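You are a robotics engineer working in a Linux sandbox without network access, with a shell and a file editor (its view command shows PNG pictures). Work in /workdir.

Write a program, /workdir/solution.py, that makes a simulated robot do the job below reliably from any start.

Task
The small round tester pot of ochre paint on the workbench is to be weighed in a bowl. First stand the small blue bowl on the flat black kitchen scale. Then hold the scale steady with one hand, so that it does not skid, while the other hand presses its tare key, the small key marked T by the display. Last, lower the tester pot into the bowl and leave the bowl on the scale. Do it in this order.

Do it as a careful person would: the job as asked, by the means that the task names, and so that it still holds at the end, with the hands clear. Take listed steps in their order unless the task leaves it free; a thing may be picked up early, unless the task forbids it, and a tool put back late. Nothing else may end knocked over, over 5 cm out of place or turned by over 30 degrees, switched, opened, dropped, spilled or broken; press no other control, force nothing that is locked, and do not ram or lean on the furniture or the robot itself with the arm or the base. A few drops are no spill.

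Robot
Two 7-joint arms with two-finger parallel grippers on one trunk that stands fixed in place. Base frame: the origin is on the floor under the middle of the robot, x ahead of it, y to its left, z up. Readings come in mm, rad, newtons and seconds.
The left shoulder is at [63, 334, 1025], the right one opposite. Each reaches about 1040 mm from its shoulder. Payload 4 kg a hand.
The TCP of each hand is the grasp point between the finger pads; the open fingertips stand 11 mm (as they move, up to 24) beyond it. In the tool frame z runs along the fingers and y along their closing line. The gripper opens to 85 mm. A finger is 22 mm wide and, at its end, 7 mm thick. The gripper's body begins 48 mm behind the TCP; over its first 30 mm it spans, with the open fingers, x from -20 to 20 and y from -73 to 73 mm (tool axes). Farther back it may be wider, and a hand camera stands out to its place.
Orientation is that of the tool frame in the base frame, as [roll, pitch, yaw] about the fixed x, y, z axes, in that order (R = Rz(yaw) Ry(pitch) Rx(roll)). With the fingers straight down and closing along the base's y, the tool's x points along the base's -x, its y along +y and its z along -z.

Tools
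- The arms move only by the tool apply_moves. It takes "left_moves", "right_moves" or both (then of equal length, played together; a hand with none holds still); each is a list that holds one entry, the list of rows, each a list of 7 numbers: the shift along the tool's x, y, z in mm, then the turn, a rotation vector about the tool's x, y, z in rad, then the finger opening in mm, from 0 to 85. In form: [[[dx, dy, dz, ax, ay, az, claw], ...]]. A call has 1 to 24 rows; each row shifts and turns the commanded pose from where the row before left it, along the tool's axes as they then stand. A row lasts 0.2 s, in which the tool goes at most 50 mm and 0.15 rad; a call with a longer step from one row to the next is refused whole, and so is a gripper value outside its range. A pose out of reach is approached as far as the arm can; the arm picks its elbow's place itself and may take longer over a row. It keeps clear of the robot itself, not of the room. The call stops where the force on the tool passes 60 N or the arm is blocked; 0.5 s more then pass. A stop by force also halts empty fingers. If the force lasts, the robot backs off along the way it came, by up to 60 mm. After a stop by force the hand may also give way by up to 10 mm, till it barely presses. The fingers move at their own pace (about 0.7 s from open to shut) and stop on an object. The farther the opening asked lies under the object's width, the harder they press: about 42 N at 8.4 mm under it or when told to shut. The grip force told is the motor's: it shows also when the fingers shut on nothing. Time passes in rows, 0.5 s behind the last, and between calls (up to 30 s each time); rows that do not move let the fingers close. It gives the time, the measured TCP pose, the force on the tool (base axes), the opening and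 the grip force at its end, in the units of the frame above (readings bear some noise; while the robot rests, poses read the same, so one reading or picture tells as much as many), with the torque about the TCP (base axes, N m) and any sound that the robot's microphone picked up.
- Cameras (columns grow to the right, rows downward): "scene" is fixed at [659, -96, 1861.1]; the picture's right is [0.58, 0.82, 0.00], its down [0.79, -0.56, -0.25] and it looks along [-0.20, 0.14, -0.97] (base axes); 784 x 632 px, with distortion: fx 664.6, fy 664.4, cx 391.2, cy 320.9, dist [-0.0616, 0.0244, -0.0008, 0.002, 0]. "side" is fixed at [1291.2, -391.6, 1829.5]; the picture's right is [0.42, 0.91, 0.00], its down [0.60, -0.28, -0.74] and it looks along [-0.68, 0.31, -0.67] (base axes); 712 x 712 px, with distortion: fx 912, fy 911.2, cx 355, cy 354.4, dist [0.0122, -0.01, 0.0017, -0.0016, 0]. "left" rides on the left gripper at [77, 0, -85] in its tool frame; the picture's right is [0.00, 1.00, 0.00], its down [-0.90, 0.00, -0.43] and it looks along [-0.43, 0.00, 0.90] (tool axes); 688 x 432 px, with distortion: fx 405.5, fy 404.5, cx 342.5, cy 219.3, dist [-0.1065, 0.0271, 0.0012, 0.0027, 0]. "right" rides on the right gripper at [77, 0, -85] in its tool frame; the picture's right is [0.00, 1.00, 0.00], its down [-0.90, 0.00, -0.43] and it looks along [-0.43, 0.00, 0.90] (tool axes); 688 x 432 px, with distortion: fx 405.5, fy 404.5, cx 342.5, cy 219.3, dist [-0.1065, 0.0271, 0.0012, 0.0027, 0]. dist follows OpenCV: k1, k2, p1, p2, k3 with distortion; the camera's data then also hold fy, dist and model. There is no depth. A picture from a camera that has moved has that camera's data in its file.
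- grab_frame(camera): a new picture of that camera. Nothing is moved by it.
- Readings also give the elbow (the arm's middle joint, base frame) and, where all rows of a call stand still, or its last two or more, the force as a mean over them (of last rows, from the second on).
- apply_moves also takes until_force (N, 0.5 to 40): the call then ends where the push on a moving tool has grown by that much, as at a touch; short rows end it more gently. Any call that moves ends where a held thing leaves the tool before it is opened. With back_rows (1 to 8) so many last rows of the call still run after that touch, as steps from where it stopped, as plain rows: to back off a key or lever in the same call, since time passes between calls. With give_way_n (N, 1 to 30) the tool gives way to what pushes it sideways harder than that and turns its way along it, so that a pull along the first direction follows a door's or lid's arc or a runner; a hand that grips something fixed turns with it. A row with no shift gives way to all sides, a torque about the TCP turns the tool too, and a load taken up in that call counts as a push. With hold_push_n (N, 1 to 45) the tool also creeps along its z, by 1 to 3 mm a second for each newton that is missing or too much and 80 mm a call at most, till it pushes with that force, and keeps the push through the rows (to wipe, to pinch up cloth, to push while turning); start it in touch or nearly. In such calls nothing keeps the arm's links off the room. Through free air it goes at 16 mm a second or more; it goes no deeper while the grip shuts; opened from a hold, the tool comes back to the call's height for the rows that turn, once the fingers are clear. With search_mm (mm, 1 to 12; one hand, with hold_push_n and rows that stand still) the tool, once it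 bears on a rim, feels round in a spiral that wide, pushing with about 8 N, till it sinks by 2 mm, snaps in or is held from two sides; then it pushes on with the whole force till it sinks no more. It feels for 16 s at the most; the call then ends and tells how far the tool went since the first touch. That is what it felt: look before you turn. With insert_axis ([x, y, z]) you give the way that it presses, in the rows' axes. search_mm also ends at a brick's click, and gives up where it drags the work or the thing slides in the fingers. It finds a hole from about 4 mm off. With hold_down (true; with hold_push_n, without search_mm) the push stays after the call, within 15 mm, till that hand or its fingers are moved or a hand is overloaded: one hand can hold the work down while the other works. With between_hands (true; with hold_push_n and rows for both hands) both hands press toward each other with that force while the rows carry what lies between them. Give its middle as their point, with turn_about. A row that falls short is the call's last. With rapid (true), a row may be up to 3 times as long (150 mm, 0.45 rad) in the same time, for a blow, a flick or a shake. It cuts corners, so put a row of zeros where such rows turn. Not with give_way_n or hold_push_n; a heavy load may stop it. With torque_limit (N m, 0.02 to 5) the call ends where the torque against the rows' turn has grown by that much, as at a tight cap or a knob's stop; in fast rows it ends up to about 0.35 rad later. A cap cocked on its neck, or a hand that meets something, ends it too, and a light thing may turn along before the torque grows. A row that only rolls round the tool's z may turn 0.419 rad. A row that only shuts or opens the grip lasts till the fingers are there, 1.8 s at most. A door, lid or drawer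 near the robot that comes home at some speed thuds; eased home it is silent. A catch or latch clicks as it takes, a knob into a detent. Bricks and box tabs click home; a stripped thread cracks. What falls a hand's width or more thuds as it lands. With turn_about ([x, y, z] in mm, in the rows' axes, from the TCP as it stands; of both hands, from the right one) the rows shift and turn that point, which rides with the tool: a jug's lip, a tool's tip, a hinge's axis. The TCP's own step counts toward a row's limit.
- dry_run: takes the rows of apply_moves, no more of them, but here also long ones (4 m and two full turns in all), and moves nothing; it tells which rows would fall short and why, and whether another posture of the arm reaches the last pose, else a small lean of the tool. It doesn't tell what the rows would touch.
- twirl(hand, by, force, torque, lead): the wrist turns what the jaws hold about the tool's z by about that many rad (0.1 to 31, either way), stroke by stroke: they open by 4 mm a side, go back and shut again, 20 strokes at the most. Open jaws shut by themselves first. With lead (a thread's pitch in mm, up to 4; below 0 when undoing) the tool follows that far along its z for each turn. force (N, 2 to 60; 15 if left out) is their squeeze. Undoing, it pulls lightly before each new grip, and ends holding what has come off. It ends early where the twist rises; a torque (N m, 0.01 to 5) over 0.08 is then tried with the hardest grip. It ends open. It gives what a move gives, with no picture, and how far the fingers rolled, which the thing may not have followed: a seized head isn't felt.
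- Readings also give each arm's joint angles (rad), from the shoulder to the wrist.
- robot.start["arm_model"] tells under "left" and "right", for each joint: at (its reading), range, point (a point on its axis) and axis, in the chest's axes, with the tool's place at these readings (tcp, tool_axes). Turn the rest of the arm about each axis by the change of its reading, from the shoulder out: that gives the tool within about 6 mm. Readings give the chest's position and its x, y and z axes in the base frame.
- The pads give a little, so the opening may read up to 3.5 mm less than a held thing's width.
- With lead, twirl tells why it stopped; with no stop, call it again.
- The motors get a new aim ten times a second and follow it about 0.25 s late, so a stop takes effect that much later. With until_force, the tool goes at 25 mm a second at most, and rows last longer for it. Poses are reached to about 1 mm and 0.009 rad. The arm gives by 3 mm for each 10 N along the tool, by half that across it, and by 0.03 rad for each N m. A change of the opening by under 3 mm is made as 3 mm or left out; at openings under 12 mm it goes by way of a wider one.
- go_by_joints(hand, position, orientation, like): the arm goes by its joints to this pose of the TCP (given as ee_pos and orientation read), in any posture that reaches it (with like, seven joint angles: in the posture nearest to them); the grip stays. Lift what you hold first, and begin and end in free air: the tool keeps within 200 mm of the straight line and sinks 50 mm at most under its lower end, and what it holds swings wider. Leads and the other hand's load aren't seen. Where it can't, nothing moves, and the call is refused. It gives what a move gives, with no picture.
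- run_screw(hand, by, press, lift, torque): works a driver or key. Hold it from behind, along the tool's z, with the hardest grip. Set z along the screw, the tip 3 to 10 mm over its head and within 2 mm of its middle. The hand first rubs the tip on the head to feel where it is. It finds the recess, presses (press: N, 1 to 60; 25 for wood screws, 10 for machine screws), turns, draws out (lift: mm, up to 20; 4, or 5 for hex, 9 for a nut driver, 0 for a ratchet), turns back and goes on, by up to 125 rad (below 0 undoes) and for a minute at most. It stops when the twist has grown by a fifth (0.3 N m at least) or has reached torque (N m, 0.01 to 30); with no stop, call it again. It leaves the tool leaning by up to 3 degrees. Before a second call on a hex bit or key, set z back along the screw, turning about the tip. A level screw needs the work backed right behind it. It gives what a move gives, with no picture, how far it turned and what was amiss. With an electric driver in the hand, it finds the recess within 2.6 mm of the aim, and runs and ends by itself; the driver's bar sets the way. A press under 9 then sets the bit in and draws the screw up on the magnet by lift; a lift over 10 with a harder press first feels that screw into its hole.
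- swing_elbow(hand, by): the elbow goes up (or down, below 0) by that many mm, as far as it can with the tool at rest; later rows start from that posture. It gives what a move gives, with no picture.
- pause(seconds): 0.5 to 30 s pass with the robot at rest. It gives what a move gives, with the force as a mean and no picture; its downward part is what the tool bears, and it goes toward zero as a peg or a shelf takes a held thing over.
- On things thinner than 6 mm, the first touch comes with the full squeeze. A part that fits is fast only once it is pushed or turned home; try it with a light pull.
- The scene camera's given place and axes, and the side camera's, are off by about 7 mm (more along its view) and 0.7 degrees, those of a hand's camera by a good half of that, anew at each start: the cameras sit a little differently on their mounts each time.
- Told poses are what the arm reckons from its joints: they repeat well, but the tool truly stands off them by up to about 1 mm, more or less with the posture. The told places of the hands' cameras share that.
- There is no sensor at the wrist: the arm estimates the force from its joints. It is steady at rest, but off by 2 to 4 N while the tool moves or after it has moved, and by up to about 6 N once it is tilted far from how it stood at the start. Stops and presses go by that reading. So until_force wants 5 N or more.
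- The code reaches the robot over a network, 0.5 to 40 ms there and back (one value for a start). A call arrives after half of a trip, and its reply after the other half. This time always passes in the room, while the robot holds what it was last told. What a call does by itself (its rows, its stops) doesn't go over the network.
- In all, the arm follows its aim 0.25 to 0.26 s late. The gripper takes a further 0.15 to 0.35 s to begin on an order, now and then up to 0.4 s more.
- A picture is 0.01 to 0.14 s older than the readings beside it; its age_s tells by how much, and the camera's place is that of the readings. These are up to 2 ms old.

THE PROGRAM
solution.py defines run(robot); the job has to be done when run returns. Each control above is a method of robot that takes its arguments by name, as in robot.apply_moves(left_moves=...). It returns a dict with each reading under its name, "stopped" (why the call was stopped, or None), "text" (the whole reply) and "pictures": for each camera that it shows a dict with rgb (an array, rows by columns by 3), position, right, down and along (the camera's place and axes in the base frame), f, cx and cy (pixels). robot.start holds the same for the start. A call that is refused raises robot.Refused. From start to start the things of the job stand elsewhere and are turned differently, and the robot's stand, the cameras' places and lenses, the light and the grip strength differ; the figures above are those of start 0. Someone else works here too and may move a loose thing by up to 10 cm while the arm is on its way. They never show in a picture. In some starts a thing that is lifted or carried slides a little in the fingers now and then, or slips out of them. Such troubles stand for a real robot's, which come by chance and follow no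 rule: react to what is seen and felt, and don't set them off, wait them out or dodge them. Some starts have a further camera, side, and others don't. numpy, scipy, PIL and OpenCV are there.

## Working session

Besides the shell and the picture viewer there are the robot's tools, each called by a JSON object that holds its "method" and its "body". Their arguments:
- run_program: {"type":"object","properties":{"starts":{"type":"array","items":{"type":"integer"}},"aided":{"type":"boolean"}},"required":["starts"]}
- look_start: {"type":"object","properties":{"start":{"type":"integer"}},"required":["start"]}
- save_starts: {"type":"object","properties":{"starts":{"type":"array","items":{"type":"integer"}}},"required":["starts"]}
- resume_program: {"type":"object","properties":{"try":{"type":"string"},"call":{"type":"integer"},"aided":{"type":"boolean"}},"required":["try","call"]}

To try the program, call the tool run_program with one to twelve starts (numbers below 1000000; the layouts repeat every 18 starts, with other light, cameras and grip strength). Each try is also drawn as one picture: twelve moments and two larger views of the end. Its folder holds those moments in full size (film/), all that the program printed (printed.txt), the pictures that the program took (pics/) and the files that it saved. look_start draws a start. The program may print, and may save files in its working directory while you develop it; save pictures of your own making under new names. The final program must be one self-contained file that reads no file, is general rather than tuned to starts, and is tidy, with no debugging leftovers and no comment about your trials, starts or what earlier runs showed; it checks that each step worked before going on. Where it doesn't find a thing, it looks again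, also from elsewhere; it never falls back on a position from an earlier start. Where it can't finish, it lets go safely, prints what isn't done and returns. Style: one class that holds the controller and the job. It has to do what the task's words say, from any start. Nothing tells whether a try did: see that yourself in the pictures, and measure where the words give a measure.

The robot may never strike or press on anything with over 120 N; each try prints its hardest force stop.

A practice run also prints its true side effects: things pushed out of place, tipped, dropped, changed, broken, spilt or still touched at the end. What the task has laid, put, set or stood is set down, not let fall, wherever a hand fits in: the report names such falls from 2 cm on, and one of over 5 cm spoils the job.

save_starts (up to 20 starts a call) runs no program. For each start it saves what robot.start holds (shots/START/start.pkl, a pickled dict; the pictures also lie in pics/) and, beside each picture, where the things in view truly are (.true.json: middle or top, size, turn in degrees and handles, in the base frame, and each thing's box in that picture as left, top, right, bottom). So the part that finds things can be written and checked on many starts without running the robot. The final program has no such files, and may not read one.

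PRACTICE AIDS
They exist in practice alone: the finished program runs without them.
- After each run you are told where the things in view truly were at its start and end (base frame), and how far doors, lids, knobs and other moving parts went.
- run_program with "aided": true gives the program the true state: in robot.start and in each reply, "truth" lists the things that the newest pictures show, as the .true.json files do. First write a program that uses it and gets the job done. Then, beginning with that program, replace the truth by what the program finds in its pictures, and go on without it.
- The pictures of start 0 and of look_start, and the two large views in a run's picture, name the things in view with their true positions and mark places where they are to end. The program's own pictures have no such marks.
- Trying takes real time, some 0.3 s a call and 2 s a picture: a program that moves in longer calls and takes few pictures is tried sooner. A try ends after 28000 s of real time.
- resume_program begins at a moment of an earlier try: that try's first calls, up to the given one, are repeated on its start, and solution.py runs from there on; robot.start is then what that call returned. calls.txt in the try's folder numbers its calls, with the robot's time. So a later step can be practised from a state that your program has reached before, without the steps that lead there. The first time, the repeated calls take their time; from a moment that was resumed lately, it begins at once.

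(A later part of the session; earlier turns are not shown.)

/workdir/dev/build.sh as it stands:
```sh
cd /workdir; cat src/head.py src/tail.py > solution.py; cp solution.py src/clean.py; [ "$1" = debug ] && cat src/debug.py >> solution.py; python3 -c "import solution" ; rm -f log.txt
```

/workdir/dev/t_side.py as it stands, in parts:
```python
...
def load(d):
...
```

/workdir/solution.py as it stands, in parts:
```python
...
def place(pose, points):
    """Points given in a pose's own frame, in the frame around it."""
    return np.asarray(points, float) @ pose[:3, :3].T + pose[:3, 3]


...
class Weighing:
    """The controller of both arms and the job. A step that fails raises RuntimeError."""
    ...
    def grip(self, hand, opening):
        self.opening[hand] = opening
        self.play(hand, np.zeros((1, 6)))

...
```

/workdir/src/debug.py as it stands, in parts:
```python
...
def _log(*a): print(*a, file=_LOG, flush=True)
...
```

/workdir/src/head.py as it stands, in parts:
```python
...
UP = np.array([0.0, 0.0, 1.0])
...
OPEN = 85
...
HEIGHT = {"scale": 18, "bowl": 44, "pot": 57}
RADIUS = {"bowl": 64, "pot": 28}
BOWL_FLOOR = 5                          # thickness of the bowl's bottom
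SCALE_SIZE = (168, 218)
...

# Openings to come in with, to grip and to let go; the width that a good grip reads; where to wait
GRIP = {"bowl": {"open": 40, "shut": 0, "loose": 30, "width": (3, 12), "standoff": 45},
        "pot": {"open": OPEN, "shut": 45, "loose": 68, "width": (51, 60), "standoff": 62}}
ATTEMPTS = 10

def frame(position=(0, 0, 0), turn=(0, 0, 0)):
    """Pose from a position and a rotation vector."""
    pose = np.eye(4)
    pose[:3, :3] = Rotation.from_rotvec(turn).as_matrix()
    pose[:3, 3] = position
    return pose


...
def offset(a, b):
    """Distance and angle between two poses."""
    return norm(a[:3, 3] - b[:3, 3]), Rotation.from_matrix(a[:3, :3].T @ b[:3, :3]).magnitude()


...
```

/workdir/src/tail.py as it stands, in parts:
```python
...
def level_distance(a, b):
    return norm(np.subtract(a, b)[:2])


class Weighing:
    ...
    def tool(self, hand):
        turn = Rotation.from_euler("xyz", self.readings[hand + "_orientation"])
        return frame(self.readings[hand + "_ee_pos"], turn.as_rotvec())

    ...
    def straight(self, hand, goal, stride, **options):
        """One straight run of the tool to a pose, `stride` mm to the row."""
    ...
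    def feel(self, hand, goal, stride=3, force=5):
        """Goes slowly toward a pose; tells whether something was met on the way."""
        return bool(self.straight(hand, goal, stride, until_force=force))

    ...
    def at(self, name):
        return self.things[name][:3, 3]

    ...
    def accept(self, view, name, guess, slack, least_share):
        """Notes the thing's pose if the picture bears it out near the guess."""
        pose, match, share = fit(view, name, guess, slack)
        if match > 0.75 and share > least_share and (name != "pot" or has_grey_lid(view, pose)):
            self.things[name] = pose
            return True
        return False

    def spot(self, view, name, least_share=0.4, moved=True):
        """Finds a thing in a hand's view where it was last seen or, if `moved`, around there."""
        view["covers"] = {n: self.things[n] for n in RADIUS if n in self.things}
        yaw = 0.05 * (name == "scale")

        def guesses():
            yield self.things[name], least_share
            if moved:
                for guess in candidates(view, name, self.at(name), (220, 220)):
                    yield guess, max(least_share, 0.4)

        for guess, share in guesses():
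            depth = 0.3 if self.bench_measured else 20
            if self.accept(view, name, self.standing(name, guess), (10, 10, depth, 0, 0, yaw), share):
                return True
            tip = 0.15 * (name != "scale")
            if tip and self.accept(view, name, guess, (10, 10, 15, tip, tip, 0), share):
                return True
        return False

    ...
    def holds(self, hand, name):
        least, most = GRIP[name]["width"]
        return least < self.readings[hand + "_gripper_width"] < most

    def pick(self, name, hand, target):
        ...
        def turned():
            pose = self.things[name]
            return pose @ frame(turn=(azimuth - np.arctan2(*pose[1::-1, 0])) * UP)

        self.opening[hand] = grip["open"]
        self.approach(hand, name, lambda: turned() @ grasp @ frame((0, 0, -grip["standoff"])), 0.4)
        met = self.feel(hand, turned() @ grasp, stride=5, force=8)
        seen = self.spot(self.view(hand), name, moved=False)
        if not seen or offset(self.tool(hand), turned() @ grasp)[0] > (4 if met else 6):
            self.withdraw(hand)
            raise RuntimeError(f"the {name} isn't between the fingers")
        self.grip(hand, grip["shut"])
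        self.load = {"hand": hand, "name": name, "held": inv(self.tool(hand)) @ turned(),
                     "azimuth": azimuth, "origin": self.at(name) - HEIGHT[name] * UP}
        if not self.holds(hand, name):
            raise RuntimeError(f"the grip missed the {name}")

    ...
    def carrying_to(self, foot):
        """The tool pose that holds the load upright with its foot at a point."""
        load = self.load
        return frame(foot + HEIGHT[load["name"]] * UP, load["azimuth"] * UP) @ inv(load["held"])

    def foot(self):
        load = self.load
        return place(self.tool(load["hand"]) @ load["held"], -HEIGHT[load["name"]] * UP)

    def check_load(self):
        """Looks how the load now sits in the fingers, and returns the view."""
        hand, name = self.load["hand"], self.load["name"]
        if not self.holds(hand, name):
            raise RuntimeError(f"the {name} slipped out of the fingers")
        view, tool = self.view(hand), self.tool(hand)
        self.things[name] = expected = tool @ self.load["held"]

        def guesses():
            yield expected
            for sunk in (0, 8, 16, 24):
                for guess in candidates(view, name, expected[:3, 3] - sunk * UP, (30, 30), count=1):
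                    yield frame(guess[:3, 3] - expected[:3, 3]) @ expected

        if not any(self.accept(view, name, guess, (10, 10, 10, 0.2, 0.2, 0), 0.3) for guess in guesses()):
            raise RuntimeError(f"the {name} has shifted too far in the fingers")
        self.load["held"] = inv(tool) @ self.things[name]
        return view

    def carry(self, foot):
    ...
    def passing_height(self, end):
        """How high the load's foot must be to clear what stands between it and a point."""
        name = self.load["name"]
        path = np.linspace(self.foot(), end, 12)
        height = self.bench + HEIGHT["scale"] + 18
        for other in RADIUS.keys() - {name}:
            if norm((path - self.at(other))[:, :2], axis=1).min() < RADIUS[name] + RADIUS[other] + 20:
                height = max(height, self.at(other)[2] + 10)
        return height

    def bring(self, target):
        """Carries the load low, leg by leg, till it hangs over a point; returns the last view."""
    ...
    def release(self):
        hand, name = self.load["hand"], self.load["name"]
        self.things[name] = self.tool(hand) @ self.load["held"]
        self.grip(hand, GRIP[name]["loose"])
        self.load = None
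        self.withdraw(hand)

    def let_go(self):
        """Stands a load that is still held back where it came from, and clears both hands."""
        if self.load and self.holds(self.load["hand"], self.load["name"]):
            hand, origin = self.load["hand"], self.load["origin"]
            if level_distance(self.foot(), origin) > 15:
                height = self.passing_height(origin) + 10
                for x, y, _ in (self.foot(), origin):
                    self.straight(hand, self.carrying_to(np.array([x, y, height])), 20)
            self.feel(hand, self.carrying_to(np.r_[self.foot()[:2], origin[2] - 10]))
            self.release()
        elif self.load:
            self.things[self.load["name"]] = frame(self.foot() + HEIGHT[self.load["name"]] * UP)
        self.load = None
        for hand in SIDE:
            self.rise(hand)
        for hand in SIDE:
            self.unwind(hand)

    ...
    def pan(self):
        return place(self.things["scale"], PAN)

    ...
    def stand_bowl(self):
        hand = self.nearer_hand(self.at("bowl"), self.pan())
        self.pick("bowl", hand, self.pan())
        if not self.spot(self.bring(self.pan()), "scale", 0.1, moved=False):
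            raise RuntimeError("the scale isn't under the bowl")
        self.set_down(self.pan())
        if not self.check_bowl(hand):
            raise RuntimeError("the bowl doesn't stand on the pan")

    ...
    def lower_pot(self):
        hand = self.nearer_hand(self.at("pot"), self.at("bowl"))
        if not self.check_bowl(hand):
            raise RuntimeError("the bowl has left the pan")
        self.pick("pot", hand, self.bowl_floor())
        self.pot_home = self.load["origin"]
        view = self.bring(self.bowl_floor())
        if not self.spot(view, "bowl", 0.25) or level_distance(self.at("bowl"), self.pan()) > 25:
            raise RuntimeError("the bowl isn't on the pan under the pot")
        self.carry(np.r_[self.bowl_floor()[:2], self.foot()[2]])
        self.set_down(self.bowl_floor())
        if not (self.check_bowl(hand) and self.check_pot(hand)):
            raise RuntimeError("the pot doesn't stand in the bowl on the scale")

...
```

View /tmp/m.png

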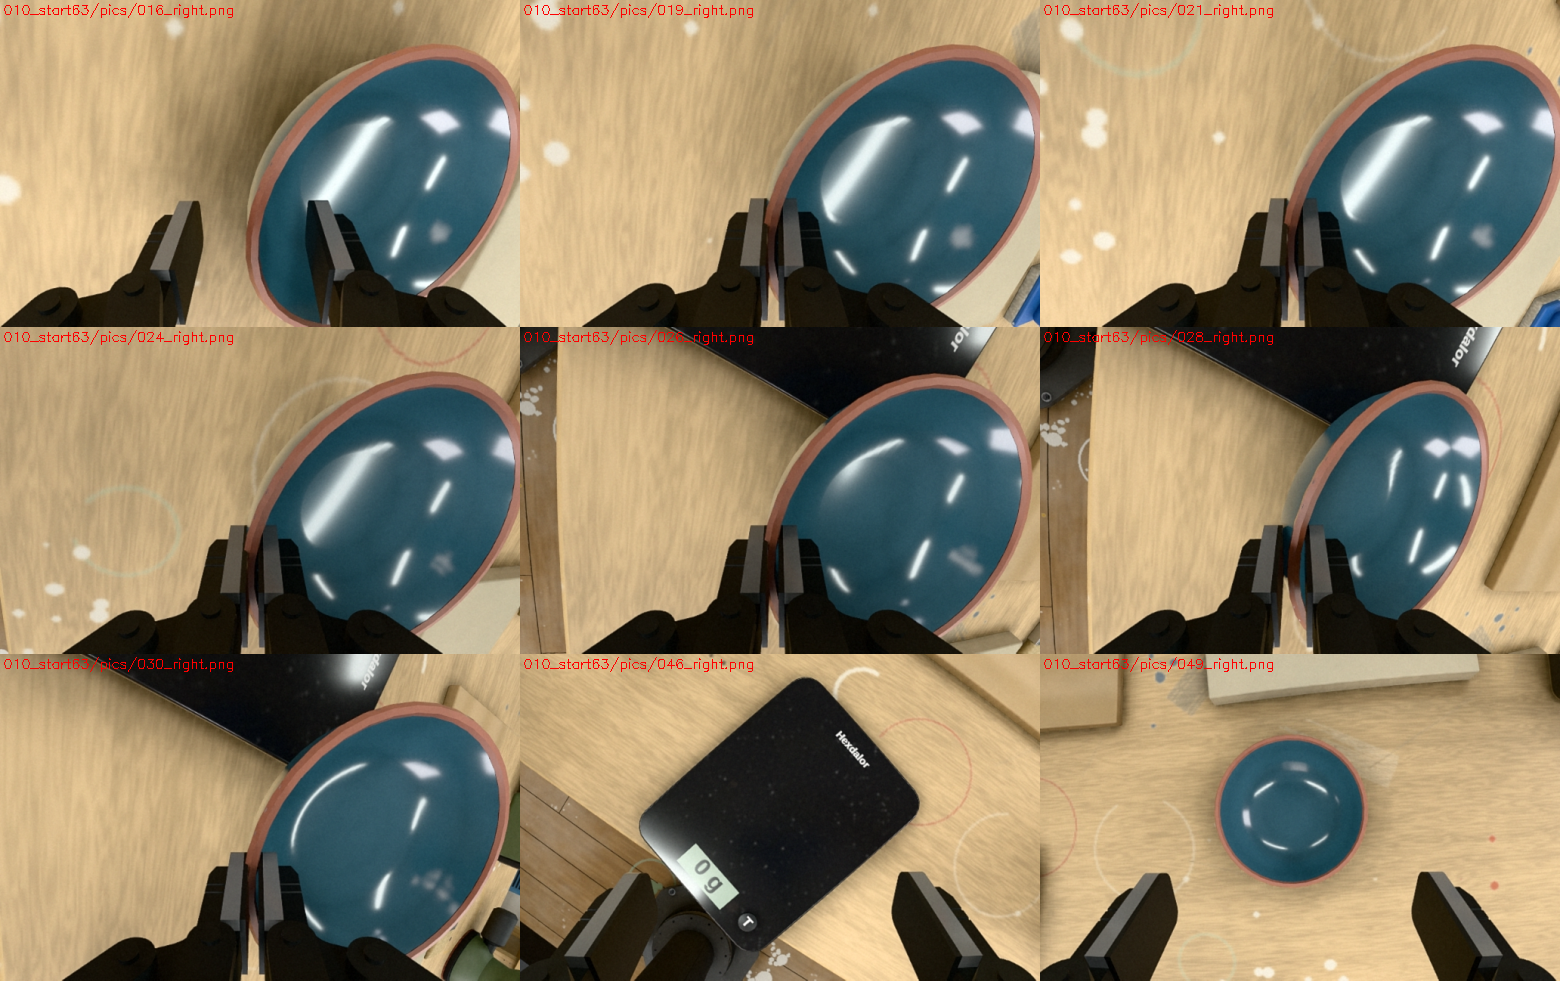

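```bash
cd /workdir; cp src/tail.py dev/tail_v1.py; cp src/head.py dev/head_v1.py; python3 - <<'E'
import re
p='/workdir/src/tail.py'; s=open(p).read()
def rep(a,b):
    global s
    assert s.count(a)==1,(s.count(a),a)
    s=s.replace(a,b)
rep('''            tip = 0.15 * (name != "scale")
            if tip and self.accept(view, name, guess, (10, 10, 15, tip, tip, 0), share):
                return True
''','''            if name in TILT and self.accept(view, name, guess, (10, 10, 15, *TILT[name], 0), share):
                return True
''')
rep('''        self.load = {"hand": hand, "name": name, "held": inv(self.tool(hand)) @ turned(),
                     "azimuth": azimuth, "origin": self.at(name) - HEIGHT[name] * UP}
''','''        held = inv(self.tool(hand)) @ turned()
        self.load = {"hand": hand, "name": name, "held": held, "taken": held, "azimuth": azimuth,
                     "origin": self.at(name) - HEIGHT[name] * UP, "target": target}
''')
rep('''        if not any(self.accept(view, name, guess, (10, 10, 10, 0.2, 0.2, 0), 0.3) for guess in guesses()):
            raise RuntimeError(f"the {name} has shifted too far in the fingers")
        self.load["held"] = inv(tool) @ self.things[name]
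        return view
''','''        seen = any(self.accept(view, name, guess, (10, 10, 10, *TILT[name], 0), 0.3)
                   for guess in guesses())
        self.load["held"] = inv(tool) @ self.things[name]
        slide, tilt = offset(inv(self.load["held"]), inv(self.load["taken"]))
        if not seen or slide > GRIP[name]["slide"] or tilt > 0.2:
            raise RuntimeError(f"the {name} has shifted too far in the fingers")
        return view
''')
rep('''        height = self.bench + HEIGHT["scale"] + 18
''','''        height = self.bench + HEIGHT["scale"] + 24
''')
rep('''    def let_go(self):
        """Stands a load that is still held back where it came from, and clears both hands."""
        if self.load and self.holds(self.load["hand"], self.load["name"]):
            hand, origin = self.load["hand"], self.load["origin"]
            if level_distance(self.foot(), origin) > 15:
                height = self.passing_height(origin) + 10
                for x, y, _ in (self.foot(), origin):
                    self.straight(hand, self.carrying_to(np.array([x, y, height])), 20)
            self.feel(hand, self.carrying_to(np.r_[self.foot()[:2], origin[2] - 10]))
            self.release()
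        elif self.load:
''','''    def put_down(self):
        """Lowers the load as it hangs: on its target if it is over it, else where it came from."""
        hand, spot = self.load["hand"], self.load["target"]
        if level_distance(self.foot(), spot) > 20:
            spot = self.load["origin"]
        if level_distance(self.foot(), spot) > 20:
            height = self.passing_height(spot) + 5
            for x, y, _ in (self.foot(), spot):
                self.straight(hand, frame((x, y, height) - self.foot()) @ self.tool(hand), 20)
        self.feel(hand, frame((spot[2] - 25 - self.foot()[2]) * UP) @ self.tool(hand), force=7)
        self.release()

    def let_go(self):
        """Puts down a load that is still held, and clears both hands."""
        if self.load and self.holds(self.load["hand"], self.load["name"]):
            self.put_down()
        elif self.load:
''')
rep('''        if not self.spot(self.bring(self.pan()), "scale", 0.1, moved=False):
            raise RuntimeError("the scale isn't under the bowl")
''','''        if not self.spot(self.bring(self.pan()), "scale", 0.1, moved=False):
            self.load["target"] = self.load["origin"]
            raise RuntimeError("the scale isn't under the bowl")
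''')
rep('''> 25:
            raise RuntimeError("the bowl isn't on the pan under the pot")
''','''> 25:
            self.load["target"] = self.load["origin"]
            raise RuntimeError("the bowl isn't on the pan under the pot")
''')
open(p,'w').write(s)
p='/workdir/src/head.py'; s=open(p).read()
rep('''BOWL_FLOOR = 5 ''','''TILT = {"bowl": (0.2, 0.2), "pot": (0, 0)}      # left to the fit; the lid's dot doesn't show a tilt
BOWL_FLOOR = 5 ''')
rep('''# Openings to come in with, to grip and to let go; the width that a good grip reads; where to wait
GRIP = {"bowl": {"open": 40, "shut": 0, "loose": 30, "width": (3, 12), "standoff": 45},
        "pot": {"open": OPEN, "shut": 45, "loose": 68, "width": (51, 60), "standoff": 62}}
''','''# Openings to come in with, to grip and to let go; the width that a good grip reads; how far off
# the hand takes its last look; how far the thing may slide in the fingers
GRIP = {
    "bowl": {"open": 40, "shut": 0, "loose": 30, "width": (3, 12), "standoff": 45, "slide": 12},
    "pot": {"open": OPEN, "shut": 45, "loose": 68, "width": (51, 60), "standoff": 62, "slide": 18},
}
''')
open(p,'w').write(s)
E
sh dev/build.sh debug; grep -h "fit pot\|fit bowl" runs/009_*/log.txt | grep free | awk '{print $2}' | sort | uniq -c; sed -n 1,60p runs/009_start7/log.txt | cut -c1-200
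```

```text
     91 bowl
     94 pot
     fit scale [567.4  -9.4 898.3] tilt 0.0 m 1.00 s 1.00  ('err', array([ 8.4, 16.6,  0.3]))
     fit bowl [ 603.5 -347.6  926.4] tilt 0.0 m 1.00 s 1.00  ('err', array([ 5.5, 19.4,  2.4]))
     fit pot [631.8 242.2 945.4] tilt 0.0 m 1.00 s 1.00  ('err', array([11.8, 12.2,  8.9]))
== let_go
1 go_by left  t 9.5 [ 373.   447.2 1109.8] w 85.2 F [-0.3  0.6  0.2] -0.4 q [-0.7 -0.1 -0.2  1.8 -0.1  1.2  0.1] 
2 apply left  t 10.2 [ 373.2  447.3 1110. ] w 85.2 F [-0.3  0.6  0.2] -0.2 q [-0.7 -0.1 -0.2  1.8 -0.1  1.2  0.1] 
3 go_by right  t 17.4 [ 372.7 -447.3 1109.5] w 85.2 F [ 0.3 -2.1  0.1] 0.7 q [-0.7 -0.1 -0.3  1.8 -0.1  1.2  0.1] 
4 apply right  t 18.1 [ 372.8 -447.5 1109.6] w 85.2 F [ 0. -2.  0.] 0.7 q [-0.7 -0.1 -0.3  1.8 -0.1  1.2  0.1] 
== survey
5 apply right  t 21.2 [ 539.7  -27.2 1090.7] w 85.2 F [-0.6 -0.8  1.3] 0.0 q [ 0.1  0.4 -0.7  1.4  0.4  1.  -0.3] 
6 PIC right [('scale', array([559., -26., 889.]), 0), ('bowl', array([ 598., -367.,  902.]), 0), ('pot', array([620., 230., 907.]), 0)]
     fit fingers [ 538.4  -26.3 1088.3] tilt 25.3 m 0.64 s 0.97  
     fit scale [572.   -3.6 922.6] tilt 0.0 m 0.16 s 0.96  ('err', array([13. , 22.4, 24.6]))
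     fit scale [558.4 -25.3 897.7] tilt 0.0 m 1.00 s 0.88  ('err', array([-0.6,  0.7, -0.3]))
== stand_bowl
== pick bowl right
7 apply right  t 24.5 [ 569.7 -348.3 1080.6] w 85.2 F [-1.8 -0.2  0.2] -0.5 q [-0.5  0.2 -0.5  1.6  0.2  0.9 -0.1] 
8 PIC right [('scale', array([559., -26., 889.]), 0), ('bowl', array([ 598., -367.,  902.]), 0), ('pot', array([620., 230., 907.]), 0)]
     fit fingers [ 568.5 -346.2 1078.2] tilt 25.5 m 0.85 s 0.97  
     fit bowl [ 597.8 -366.7  923.8] tilt 0.0 m 1.00 s 1.00  ('err', array([-0.2,  0.3, -0.2]))
9 apply right  t 28.2 [ 523.3 -385.4  970.8] w 40.0 F [-1.  -0.1  0.1] 1.0 q [-0.9  0.4 -0.9  1.8  0.4  0.8  1.6] 
10 PIC right [('scale', array([559., -26., 889.]), 0), ('bowl', array([ 598., -367.,  902.]), 0), ('pot', array([620., 230., 907.]), 0)]
     fit bowl [ 598.  -365.3  923.5] tilt 0.0 m 1.00 s 0.87  ('err', array([ 0. ,  1.7, -0.5]))
11 apply right {'until_force': 8} t 30.8 [ 537.2 -379.8  928.2] w 40.0 F [-1.5 -0.8 -1.5] 1.0 q [-0.8  0.5 -0.9  1.9  0.5  0.7  1.5] 
12 PIC right [('scale', array([559., -26., 889.]), 0), ('bowl', array([ 598., -367.,  902.]), 0), ('pot', array([620., 230., 907.]), 0)]
     fit bowl [ 597.9 -365.5  923.3] tilt 0.0 m 1.00 s 0.77  ('err', array([-0.1,  1.5, -0.7]))
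13 apply right  t 32.2 [ 537.2 -379.9  927.9] w 4.1 F [-1.5 -1.3 -0.4] 1.1 q [-0.8  0.5 -0.9  1.9  0.5  0.7  1.5] 
== bring
14 apply right  t 33.2 [ 536.4 -380.8  965.5] w 4.1 F [-1.6 -0.7 -2.4] -0.2 q [-0.9  0.5 -0.9  1.8  0.4  0.8  1.6] 
15 PIC right [('scale', array([559., -26., 889.]), 0), ('bowl', array([ 598., -366.,  940.]), 1), ('pot', array([620., 230., 907.]), 0)]
     fit bowl [ 597.6 -364.4  961.3] tilt 1.2 m 0.95 s 0.63 free ('err', array([ 0. ,  1.6, -0.7]))
16 apply right  t 35.1 [ 528.5 -279.9  964.8] w 4.1 F [-3.2  1.  -1. ] -0.3 q [-0.6  0.4 -0.9  1.8  0.4  0.8  1.3] 
17 PIC right [('scale', array([559., -26., 889.]), 0), ('bowl', array([ 589., -265.,  938.]), 0), ('pot', array([620., 230., 907.]), 0)]
     fit bowl [ 589.1 -264.   959.5] tilt 0.3 m 0.97 s 0.63 free ('err', array([ 0.1,  1.1, -0.5]))
18 apply right  t 36.7 [ 520.3 -180.6  965.2] w 4.1 F [-1.5 -0.1 -2.3] -0.5 q [-0.3  0.4 -0.8  1.8  0.5  0.8  1. ] 
19 PIC right [('scale', array([559., -26., 889.]), 0), ('bowl', array([ 581., -166.,  939.]), 0), ('pot', array([620., 230., 907.]), 0)]
     fit bowl [ 580.5 -164.4  959.9] tilt 0.1 m 0.97 s 0.63 free ('err', array([-0.5,  1.7, -1.1]))
20 apply right  t 38.7 [507.5 -56.1 963.9] w 4.1 F [-1.  -1.5 -2. ] -0.4 q [ 0.1  0.5 -0.7  1.7  0.6  0.9  0.7] 
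21 PIC right [('scale', array([559., -26., 889.]), 0), ('bowl', array([570., -44., 933.]), 7), ('pot', array([620., 230., 907.]), 0)]
     fit bowl [569.  -40.5 954. ] tilt 6.7 m 0.97 s 0.63 free ('err', array([-0.5,  1. , -0.8]))
22 apply right  t 39.7 [507.7 -57.1 969.1] w 4.1 F [-1.4 -0.5 -1.4] 0.4 q [-0.   0.5 -0.8  1.7  0.5  0.8  0.8] 
23 PIC right [('scale', array([559., -26., 889.]), 0), ('bowl', array([570., -42., 938.]), 0), ('pot', array([620., 230., 907.]), 0)]
     fit bowl [569.6 -40.9 959.3] tilt 0.1 m 0.97 s 0.63 free ('err', array([-0.4,  1.1, -0.7]))
     fit scale [559.6 -25.5 897.9] tilt 0.0 m 1.00 s 0.33  ('err', array([ 0.6,  0.5, -0.1]))
== set_down
24 apply right  t 40.5 [508.7 -55.3 963.9] w 4.1 F [ 0.1 -0.9 -0.9] 0.3 q [-0.   0.5 -0.8  1.7  0.5  0.8  0.8] 
25 PIC right [('scale', array([559., -26., 889.]), 0), ('bowl', array([571., -40., 933.]), 0), ('pot', array([620., 230., 907.]), 0)]
     fit bowl [570.5 -39.2 954.1] tilt 0.0 m 0.97 s 0.63 free ('err', array([-0.5,  0.9, -0.9]))
26 apply right {'until_force': 5} t 42.6 [507.9 -56.5 950.6] w 4.1 F [-0.3 -0.9  0.5] 0.7 q [ 0.   0.5 -0.8  1.7  0.6  0.8  0.8] ["stopped in row 7 (right hand): the force on the tool changed by as mu
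27 PIC right [('scale', array([559., -26., 889.]), 0), ('bowl', array([570., -41., 920.]), 1), ('pot', array([620., 230., 907.]), 0)]
     fit bowl [569.7 -39.6 941.4] tilt 0.6 m 0.97 s 0.63 free ('err', array([-0.1,  1.4, -0.6]))
28 apply right  t 44.0 [507.9 -56.4 950.7] w 29.9 F [-0.4 -0.8  1.6] 0.7 q [ 0.   0.5 -0.8  1.7  0.6  0.8  0.8] 
29 apply right  t 45.6 [ 494.3  -66.9 1003.3] w 29.9 F [-1.5 -0.2 -0.2] 0.8 q [-0.1  0.4 -0.9  1.7  0.5  0.9  0.9] 
30 apply right  t 48.7 [ 531.6  -42.7 1078. ] w 85.2 F [-0.9 -0.3  0.3] 1.6 q [ 0.1  0.3 -0.6  1.5  0.3  0.9 -0.2] 
31 PIC right [('scale', array([559., -26., 889.]), 0), ('bowl', array([571., -41., 920.]), 0), ('pot', array([620., 230., 907.]), 0)]
     fit scale [558.8 -25.8 897.7] tilt 0.0 m 1.00 s 0.94  ('err', array([-0.2,  0.2, -0.3]))
     fit bowl [570.4 -40.7 941.8] tilt 0.0 m 1.00 s 1.00  ('err', array([-0.6,  0.3, -0.2]))
== tare
32 apply right  t 52.2 [ 374.2 -447.2 1099.3] w 85.2 F [-0.8 -0.2  0.1] 0.8 q [-0.4 -0.1 -0.   1.8 -0.   1.2  0. ] 
33 apply left  t 54.5 [ 599.3  246.7 1079.9] w 85.2 F [ 0.1  0.  -0.3] 0.1 q [-0.2  0.3 -0.5  1.5  0.2  0.9 -0.2] 
```

```bash
cd /workdir; cat > src/inject.py <<'E'

_straight = Weighing.straight
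_S = {}
def _inj(self, hand, goal, stride, **options):
    if not _S:
        rng = np.random.default_rng(int(abs(self.robot.start['pictures']['scene']['position'][0]) * 10))
        _S['todo'] = {'bowl': rng.uniform(90, 190), 'pot': rng.uniform(POT_LO, POT_HI)}
        _log('INJECT plan', _S['todo'])
    L = self.load
    if L and L['name'] in _S['todo'] and not options and stride == 20:
        D = _S['todo'][L['name']]
        a = self.foot(); b = place(goal @ L['held'], -HEIGHT[L['name']] * UP)
        da, db = level_distance(a, L['target']), level_distance(b, L['target'])
        if da - db > 20 and db < D:
            del _S['todo'][L['name']]
            way = inv(self.tool(hand)) @ goal
            count = int(norm(way[:3, 3]) / stride) + 1
            k = int(np.clip((da - D) / (da - db) * count, 0, count - 1))
            loose = {'bowl': 12, 'pot': 62}[L['name']]
            rows = [[*map(float, way[:3, 3] / count), 0., 0., 0., float(loose if k <= i < k + 3 else self.opening[hand])] for i in range(count)]
            _log('INJECT', L['name'], D, da, db, k, count)
            self.readings = self.robot.apply_moves(**{hand + '_moves': [rows]})
            self.grip(hand, self.opening[hand])
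            return None
    return _straight(self, hand, goal, stride, **options)
Weighing.straight = _inj
POT_LO, POT_HI = 40, 200
E
sh dev/build.sh debug; cat src/inject.py >> solution.py
```

```text
(no output)
```

{"method": "run_program", "body": {"starts": [0,1,2,3,5,9,10,11], "aided": true}}

```text
start 0: the program ran to its end; ended at 557 s after 378 calls; force stops 0; side effects: tester on the floor; tester/cap on the floor; tester was dropped, not set down; tester pot was let fall 100 cm into its place; picture: runs/011_start0/film.png
truly, at the start (base frame, mm): small bowl middle [501.0, -308.0, 902.0], turned -179.0 degrees; kitchen scale pan top [609.0, 110.0, 898.0], turned -80.0 degrees; kitchen scale middle [591.0, 107.0, 889.0], turned -80.0 degrees; kitchen scale tare button middle [516.0, 38.0, 899.0], slid to -0.0 (shut 0.0, open 2.0); tester pot middle [620.0, 280.0, 907.0], turned 90.0 degrees; tin lid middle [620.0, 280.0, 937.0], turned 90.0 degrees
truly, at the end (base frame, mm): small bowl middle [611.0, 110.0, 920.0], turned 176.0 degrees; kitchen scale pan top [609.0, 110.0, 898.0], turned -80.0 degrees; kitchen scale middle [591.0, 107.0, 889.0], turned -80.0 degrees; kitchen scale tare button middle [516.0, 38.0, 899.0], slid to -0.0 (shut 0.0, open 2.0); tester pot middle [273.0, 407.0, 31.0], turned 138.0 degrees
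truly, parts that move: kitchen scale tare button slides from 0 (shut) to 2 (open) mm: -0 at the start, -0 to 2 on the way, -0 at the end; heat gun switch slides from 0 (shut) to 14 (open) mm: 0 at the start, 0 to 0 on the way, 0 at the end; batten frame left screw turns from 0 (shut) to 1440 (open) degrees: -0 at the start, -0 to -0 on the way, -0 at the end; batten frame right screw turns from 0 (shut) to 1440 (open) degrees: -0 at the start, -0 to -0 on the way, -0 at the end; batten frame right screw shank slides from 0 (shut) to 12 (open) mm: 0 at the start, 0 to 0 on the way, 0 at the end; batten frame left screw shank slides from 0 (shut) to 12 (open) mm: 0 at the start, 0 to 0 on the way, 0 at the end
Trouble: the bowl isn't where it was
Trouble: the bowl slipped out of the fingers
Trouble: the pot slipped out of the fingers
Trouble: can't find the pot
Trouble: can't find the pot
Trouble: can't find the pot
Trouble: can't find the pot
Trouble: can't find the pot
Trouble: can't find the pot
Trouble: can't find the pot
Not done: lowering the pot into the bowl

start 1: the program ran to its end; ended at 203 s after 132 calls; force stops 0; side effects: none; picture: runs/011_start1/film.png
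truly, at the start (base frame, mm): small bowl middle [476.0, -402.0, 902.0], turned -97.0 degrees; kitchen scale pan top [566.0, -63.0, 898.0], turned -103.0 degrees; kitchen scale middle [548.0, -59.0, 889.0], turned -103.0 degrees; kitchen scale tare button middle [452.0, -93.0, 899.0], slid to -0.0 (shut 0.0, open 2.0); tester pot middle [620.0, 230.0, 907.0], turned 90.0 degrees; tin lid middle [620.0, 230.0, 937.0], turned 90.0 degrees
truly, at the end (base frame, mm): small bowl middle [568.0, -63.0, 920.0], turned -130.0 degrees; kitchen scale pan top [566.0, -63.0, 898.0], turned -103.0 degrees; kitchen scale middle [548.0, -59.0, 889.0], turned -103.0 degrees; kitchen scale tare button middle [452.0, -93.0, 899.0], slid to -0.0 (shut 0.0, open 2.0); tester pot middle [568.0, -63.0, 930.0], turned 80.0 degrees
truly, parts that move: kitchen scale tare button slides from 0 (shut) to 2 (open) mm: -0 at the start, -0 to 2 on the way, -0 at the end; heat gun switch slides from 0 (shut) to 14 (open) mm: 0 at the start, 0 to 0 on the way, 0 at the end
Trouble: the bowl slipped out of the fingers
Trouble: the pot slipped out of the fingers
Done.

start 2: the program ran to its end; ended at 189 s after 143 calls; force stops 0; side effects: none; picture: runs/011_start2/film.png
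truly, at the start (base frame, mm): small bowl middle [622.0, -519.0, 902.0], turned -3.0 degrees; kitchen scale pan top [568.0, -100.0, 898.0], turned 75.0 degrees; kitchen scale middle [585.0, -105.0, 889.0], turned 75.0 degrees; kitchen scale tare button middle [682.0, -74.0, 899.0], slid to -0.0 (shut 0.0, open 2.0); tester pot middle [620.0, 180.0, 907.0], turned 90.0 degrees; tin lid middle [620.0, 180.0, 937.0], turned 90.0 degrees
truly, at the end (base frame, mm): small bowl middle [571.0, -99.0, 920.0], turned -4.0 degrees; kitchen scale pan top [568.0, -100.0, 898.0], turned 75.0 degrees; kitchen scale middle [585.0, -105.0, 889.0], turned 75.0 degrees; kitchen scale tare button middle [682.0, -74.0, 899.0], slid to -0.0 (shut 0.0, open 2.0); tester pot middle [570.0, -99.0, 930.0], turned 93.0 degrees; tin lid middle [570.0, -99.0, 960.0], turned 93.0 degrees
truly, parts that move: kitchen scale tare button slides from 0 (shut) to 2 (open) mm: -0 at the start, -0 to 1.8 on the way, -0 at the end; batten frame left screw turns from 0 (shut) to 1440 (open) degrees: -0 at the start, -0 to -0 on the way, -0 at the end; batten frame left screw shank slides from 0 (shut) to 12 (open) mm: 0 at the start, 0 to 0 on the way, 0 at the end; heat gun switch slides from 0 (shut) to 14 (open) mm: 0 at the start, 0 to 0 on the way, 0 at the end; paint sprayer trigger slides from 0 (shut) to 8 (open) mm: -0 at the start, -0 to -0 on the way, -0 at the end
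Trouble: the bowl slipped out of the fingers
Trouble: the pot slipped out of the fingers
Done.

start 3: the program ran to its end; ended at 216 s after 140 calls; force stops 0; side effects: none; picture: runs/011_start3/film.png
truly, at the start (base frame, mm): small bowl middle [643.0, -396.0, 902.0], turned -12.0 degrees; kitchen scale pan top [591.0, -67.0, 898.0], turned -38.0 degrees; kitchen scale middle [580.0, -81.0, 889.0], turned -38.0 degrees; kitchen scale tare button middle [570.0, -182.0, 899.0], slid to -0.0 (shut 0.0, open 2.0); tester pot middle [670.0, 180.0, 907.0], turned 90.0 degrees; tin lid middle [670.0, 180.0, 937.0], turned 90.0 degrees
truly, at the end (base frame, mm): small bowl middle [592.0, -68.0, 920.0], turned -20.0 degrees; kitchen scale pan top [591.0, -67.0, 898.0], turned -38.0 degrees; kitchen scale middle [580.0, -81.0, 889.0], turned -38.0 degrees; kitchen scale tare button middle [570.0, -182.0, 899.0], slid to -0.0 (shut 0.0, open 2.0); tester pot middle [592.0, -63.0, 930.0], turned 91.0 degrees
truly, parts that move: kitchen scale tare button slides from 0 (shut) to 2 (open) mm: -0 at the start, -0 to 2 on the way, -0 at the end; batten frame left screw turns from 0 (shut) to 1440 (open) degrees: -0 at the start, -0 to -0 on the way, -0 at the end; heat gun switch slides from 0 (shut) to 14 (open) mm: 0 at the start, 0 to 0 on the way, 0 at the end
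Trouble: the bowl slipped out of the fingers
Trouble: the bowl has shifted too far in the fingers
Trouble: the pot has shifted too far in the fingers
Done.

start 5: the program ran to its end; ended at 290 s after 186 calls; force stops 0; side effects: none; picture: runs/011_start5/film.png
truly, at the start (base frame, mm): small bowl middle [517.0, -338.0, 902.0], turned -114.0 degrees; kitchen scale pan top [544.0, 17.0, 898.0], turned 92.0 degrees; kitchen scale middle [562.0, 18.0, 889.0], turned 92.0 degrees; kitchen scale tare button middle [646.0, 76.0, 899.0], slid to -0.0 (shut 0.0, open 2.0); tester pot middle [620.0, 280.0, 907.0], turned 90.0 degrees; tin lid middle [620.0, 280.0, 937.0], turned 90.0 degrees
truly, at the end (base frame, mm): small bowl middle [547.0, 17.0, 920.0], turned -135.0 degrees; kitchen scale pan top [544.0, 17.0, 898.0], turned 92.0 degrees; kitchen scale middle [562.0, 18.0, 889.0], turned 92.0 degrees; kitchen scale tare button middle [646.0, 76.0, 899.0], slid to -0.0 (shut 0.0, open 2.0); tester pot middle [620.0, 280.0, 907.0], turned 90.0 degrees; tin lid middle [620.0, 280.0, 937.0], turned 90.0 degrees
truly, parts that move: kitchen scale tare button slides from 0 (shut) to 2 (open) mm: -0 at the start, -0 to -0 on the way, -0 at the end
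Trouble: the bowl isn't where it was
Trouble: the bowl slipped out of the fingers
Trouble: the scale isn't where it was
Trouble: the scale isn't where it was
Trouble: the scale isn't where it was
Trouble: the scale isn't where it was
Trouble: the scale isn't where it was
Trouble: the scale isn't where it was
Trouble: the scale isn't where it was
Trouble: the scale isn't where it was
Not done: taring the scale, lowering the pot into the bowl

start 9: the program ran to its end; ended at 347 s after 263 calls; force stops 0; side effects: none; picture: runs/011_start9/film.png
truly, at the start (base frame, mm): small bowl middle [676.0, -371.0, 902.0], turned -127.0 degrees; kitchen scale pan top [589.0, -1.0, 898.0], turned -106.0 degrees; kitchen scale middle [572.0, 4.0, 889.0], turned -106.0 degrees; kitchen scale tare button middle [474.0, -26.0, 899.0], slid to -0.0 (shut 0.0, open 2.0); tester pot middle [670.0, 230.0, 907.0], turned 90.0 degrees; tin lid middle [670.0, 230.0, 937.0], turned 90.0 degrees
truly, at the end (base frame, mm): small bowl middle [590.0, -2.0, 920.0], turned -139.0 degrees; kitchen scale pan top [589.0, -1.0, 898.0], turned -106.0 degrees; kitchen scale middle [572.0, 4.0, 889.0], turned -106.0 degrees; kitchen scale tare button middle [474.0, -26.0, 899.0], slid to -0.0 (shut 0.0, open 2.0); tester pot middle [590.0, -8.0, 932.0], turned 145.0 degrees
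truly, parts that move: kitchen scale tare button slides from 0 (shut) to 2 (open) mm: -0 at the start, -0 to 2 on the way, -0 at the end; batten frame left screw turns from 0 (shut) to 1440 (open) degrees: -0 at the start, -0 to -0 on the way, -0 at the end; heat gun switch slides from 0 (shut) to 14 (open) mm: 0 at the start, 0 to 0 on the way, 0 at the end
Trouble: the bowl isn't where it was
Trouble: the bowl slipped out of the fingers
Trouble: the pot slipped out of the fingers
Trouble: can't make out the pot
Trouble: can't make out the pot
Trouble: can't make out the pot
Trouble: can't make out the pot
Trouble: can't make out the pot
Trouble: can't make out the pot
Trouble: can't make out the pot
Not done: lowering the pot into the bowl

start 10: the program ran to its end; ended at 325 s after 199 calls; force stops 0; side effects: none; picture: runs/011_start10/film.png
truly, at the start (base frame, mm): small bowl middle [603.0, -280.0, 902.0], turned -8.0 degrees; kitchen scale pan top [604.0, 33.0, 898.0], turned 34.0 degrees; kitchen scale middle [614.0, 18.0, 889.0], turned 34.0 degrees; kitchen scale tare button middle [708.0, -23.0, 899.0], slid to -0.0 (shut 0.0, open 2.0); tester pot middle [670.0, 280.0, 907.0], turned 90.0 degrees; tin lid middle [670.0, 280.0, 937.0], turned 90.0 degrees
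truly, at the end (base frame, mm): small bowl middle [609.0, -47.0, 920.0], turned -25.0 degrees; kitchen scale pan top [604.0, 33.0, 898.0], turned 34.0 degrees; kitchen scale middle [614.0, 18.0, 889.0], turned 34.0 degrees; kitchen scale tare button middle [708.0, -23.0, 899.0], slid to -0.0 (shut 0.0, open 2.0); tester pot middle [670.0, 280.0, 907.0], turned 90.0 degrees; tin lid middle [670.0, 280.0, 937.0], turned 90.0 degrees
truly, parts that move: kitchen scale tare button slides from 0 (shut) to 2 (open) mm: -0 at the start, -0 to -0 on the way, -0 at the end
Trouble: the bowl slipped out of the fingers
Trouble: can't make out the scale
Trouble: can't make out the scale
Trouble: can't make out the scale
Trouble: can't make out the scale
Trouble: can't make out the scale
Trouble: can't make out the scale
Trouble: can't make out the scale
Trouble: can't make out the scale
Trouble: can't make out the scale
Not done: standing the bowl on the scale, taring the scale, lowering the pot into the bowl

start 11: the program ran to its end; ended at 726 s after 361 calls; force stops 0; side effects: none; picture: runs/011_start11/film.png
truly, at the start (base frame, mm): small bowl middle [573.0, -428.0, 902.0], turned 51.0 degrees; kitchen scale pan top [631.0, -69.0, 898.0], turned 5.0 degrees; kitchen scale middle [633.0, -87.0, 889.0], turned 5.0 degrees; kitchen scale tare button middle [696.0, -167.0, 899.0], slid to -0.0 (shut 0.0, open 2.0); tester pot middle [670.0, 180.0, 907.0], turned 90.0 degrees; tin lid middle [670.0, 180.0, 937.0], turned 90.0 degrees
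truly, at the end (base frame, mm): small bowl middle [614.0, -165.0, 920.0], turned 48.0 degrees; kitchen scale pan top [631.0, -69.0, 898.0], turned 5.0 degrees; kitchen scale middle [633.0, -87.0, 889.0], turned 5.0 degrees; kitchen scale tare button middle [696.0, -167.0, 899.0], slid to -0.0 (shut 0.0, open 2.0); tester pot middle [670.0, 180.0, 907.0], turned 90.0 degrees; tin lid middle [670.0, 180.0, 937.0], turned 90.0 degrees
truly, parts that move: kitchen scale tare button slides from 0 (shut) to 2 (open) mm: -0 at the start, -0 to -0 on the way, -0 at the end; batten frame left screw turns from 0 (shut) to 1440 (open) degrees: -0 at the start, -0 to -0 on the way, -0 at the end; batten frame right screw turns from 0 (shut) to 1440 (open) degrees: -0 at the start, -0 to -0 on the way, -0 at the end; batten frame left screw shank slides from 0 (shut) to 12 (open) mm: 0 at the start, 0 to 0 on the way, 0 at the end
Trouble: the bowl slipped out of the fingers
Trouble: can't find the scale
Trouble: can't find the scale
Trouble: can't find the scale
Trouble: can't find the scale
Trouble: can't find the scale
Trouble: can't find the scale
Trouble: can't find the scale
Trouble: can't find the scale
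Trouble: can't find the scale
Not done: standing the bowl on the scale, taring the scale, lowering the pot into the bowl
```

```bash
cd /workdir; grep -h INJECT runs/011_*/log.txt; python3 - <<'E'
import glob,cv2,numpy as np,re
ims=[]
def pics(d): return sorted(f for f in glob.glob(d+'/pics/*.png') if not f.split('/')[-1].startswith('000'))
for s,key,offs in ((0,'INJECT pot',(-1,0,1,2)),(9,'INJECT pot',(-1,0,1,2)),(5,'!! poise',(-2,-1,0,1)),(10,'INJECT bowl',(-1,0,1,2)),(11,'INJECT bowl',(-1,0,1,2))):
    d=f'runs/011_start{s}'; L=open(d+'/log.txt').read().split('\n'); P=pics(d)
    i=[i for i,l in enumerate(L) if l.startswith(key)][0]; n=sum(' PIC ' in l for l in L[:i])
    for o in offs:
        im=cv2.resize(cv2.imread(P[n+o]),(430,270),interpolation=cv2.INTER_AREA); cv2.putText(im,d[5:]+' '+P[n+o].split('/')[-1],(5,18),0,.5,(0,0,255),2); ims.append(im)
cv2.imwrite('/tmp/m.png',np.vstack([np.hstack(ims[i:i+4]) for i in range(0,len(ims),4)]))
E
grep -n -B8 -m1 "^!! poise" runs/011_start5/log.txt | cut -c1-170; grep -A12 "INJECT pot" runs/011_start0/log.txt | cut -c1-220
```

```text
INJECT plan {'bowl': 163.80497891886412, 'pot': 167.89604595111877}
INJECT bowl 163.80497891886412 224.82174953028405 125.0 3 5
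INJECT pot 167.89604595111877 169.63333241519925 125.00000000000001 0 3
INJECT plan {'bowl': 125.61700617530579, 'pot': 153.78641606355993}
INJECT bowl 125.61700617530579 224.42195014471997 124.99999999999999 4 5
INJECT pot 153.78641606355993 225.406259798504 125.0 4 6
INJECT plan {'bowl': 104.10156314094854, 'pot': 54.88280405397035}
INJECT bowl 104.10156314094854 125.17981107592857 7.105427357601002e-15 1 7
INJECT plan {'bowl': 103.47947374764368, 'pot': 157.05936465871454}
INJECT bowl 103.47947374764368 125.56441086377386 0.0 1 7
INJECT plan {'bowl': 175.04499610133632, 'pot': 197.41042304924702}
INJECT bowl 175.04499610133632 225.2417326540587 125.00000000000003 3 6
INJECT pot 197.41042304924702 224.59721218150523 124.99999999999999 1 5
INJECT plan {'bowl': 166.65825038390696, 'pot': 75.5900443684481}
INJECT bowl 166.65825038390696 225.0701989981022 125.00000000000003 2 5
INJECT pot 75.5900443684481 124.9207445878765 0.0 2 7
INJECT plan {'bowl': 122.2396079762804, 'pot': 40.113225377776175}
INJECT bowl 122.2396079762804 124.8382236424012 0.0 0 7
INJECT plan {'bowl': 123.58308776286788, 'pot': 76.97490652333967}
INJECT bowl 123.58308776286788 125.20286433728515 0.0 0 7
INJECT pot 76.97490652333967 124.8035795221003 2.6645352591003757e-15 2 7
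169-77 apply right  t 127.6 [ 661.8  -39.1 1044.4] w 0.0 F [ 0.2 -1.   3.2] -0.7 q [ 0.3  0.8 -0.3  0.7  0.1  1.4 -0.5] 
170-78 apply right  t 128.6 [ 660.4  -39.  1002.8] w 0.0 F [ 1.2 -1.1  2.4] -0.6 q [ 0.3  0.8 -0.3  0.9  0.1  1.3 -0.5] 
171-79 PIC right [('scale', array([562.,  18., 889.]), 0), ('bowl', array([547.,  17., 920.]), 0), ('pot', array([620., 280., 907.]), 0)]
172-     fit scale [562.2  20.6 897.6] tilt 0.0 m 0.71 s 0.61  ('err', array([ 0.2,  2.6, -0.4]))
173-     fit scale [562.1  20.6 897.6] tilt 0.0 m 0.71 s 0.61  ('err', array([ 0.1,  2.6, -0.4]))
174-     fit scale [629.6  22.8 897.5] tilt 0.0 m 0.40 s 0.78  ('err', array([67.6,  4.8, -0.5]))
175-     fit scale [592.5  36.7 897.5] tilt 0.0 m 0.15 s 0.73  ('err', array([30.5, 18.7, -0.5]))
176-     fit scale [600.4  -2.4 897.5] tilt 0.0 m 0.44 s 0.64  ('err', array([ 38.4, -20.4,  -0.5]))
177:!! poise the scale isn't where it was
INJECT pot 167.89604595111877 169.63333241519925 125.00000000000001 0 3
98 apply left  t 163.6 [618.2 233.8 957.3] w 62.4 F [0.1 0.3 0. ] -0.8 q [-0.2  0.5 -0.5  1.7  0.4  0.6 -0.2] 
99 apply left  t 165.2 [617.9 234.  958.3] w 48.8 F [1.3 0.2 2.6] -0.8 q [-0.2  0.5 -0.5  1.7  0.4  0.6 -0.2] 
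!! bring the pot slipped out of the fingers
!! lower_pot the pot slipped out of the fingers
== let_go
100 apply left  t 166.8 [ 617.4  233.5 1007.7] w 47.2 F [-1.8  0.7 -1.6] -1.0 q [-0.3  0.4 -0.6  1.6  0.3  0.7 -0.2] 
101 go_by left  t 169.1 [ 372.3  447.4 1099.4] w 47.2 F [-0.3  0.4 -1.6] -0.6 q [-0.7 -0.1 -0.3  1.8 -0.1  1.2  0.1] 
102 apply left  t 170.4 [ 372.6  447.2 1099.4] w 85.2 F [-0.7  0.5 -0.5] -0.5 q [-0.7 -0.1 -0.3  1.8 -0.1  1.2  0.1] ['heard: thud']
103 go_by right  t 172.3 [ 373.  -446.9 1098.7] w 84.8 F [ 1.7  0.6 -0.7] -0.4 q [-0.7 -0.1 -0.3  1.8 -0.1  1.2  0.1] 
104 apply right  t 173.0 [ 373.  -446.9 1098.7] w 84.8 F [ 1.5  0.6 -0.7] -0.5 q [-0.7 -0.1 -0.3  1.8 -0.1  1.2  0.1] 
== survey
105 apply left  t 175.5 [ 560.6  119.5 1079. ] w 85.2 F [-0.2 -0.5 -0.4] -1.1 q [-0.1  0.3 -0.7  1.5  0.3  0.9 -0.2] 
```

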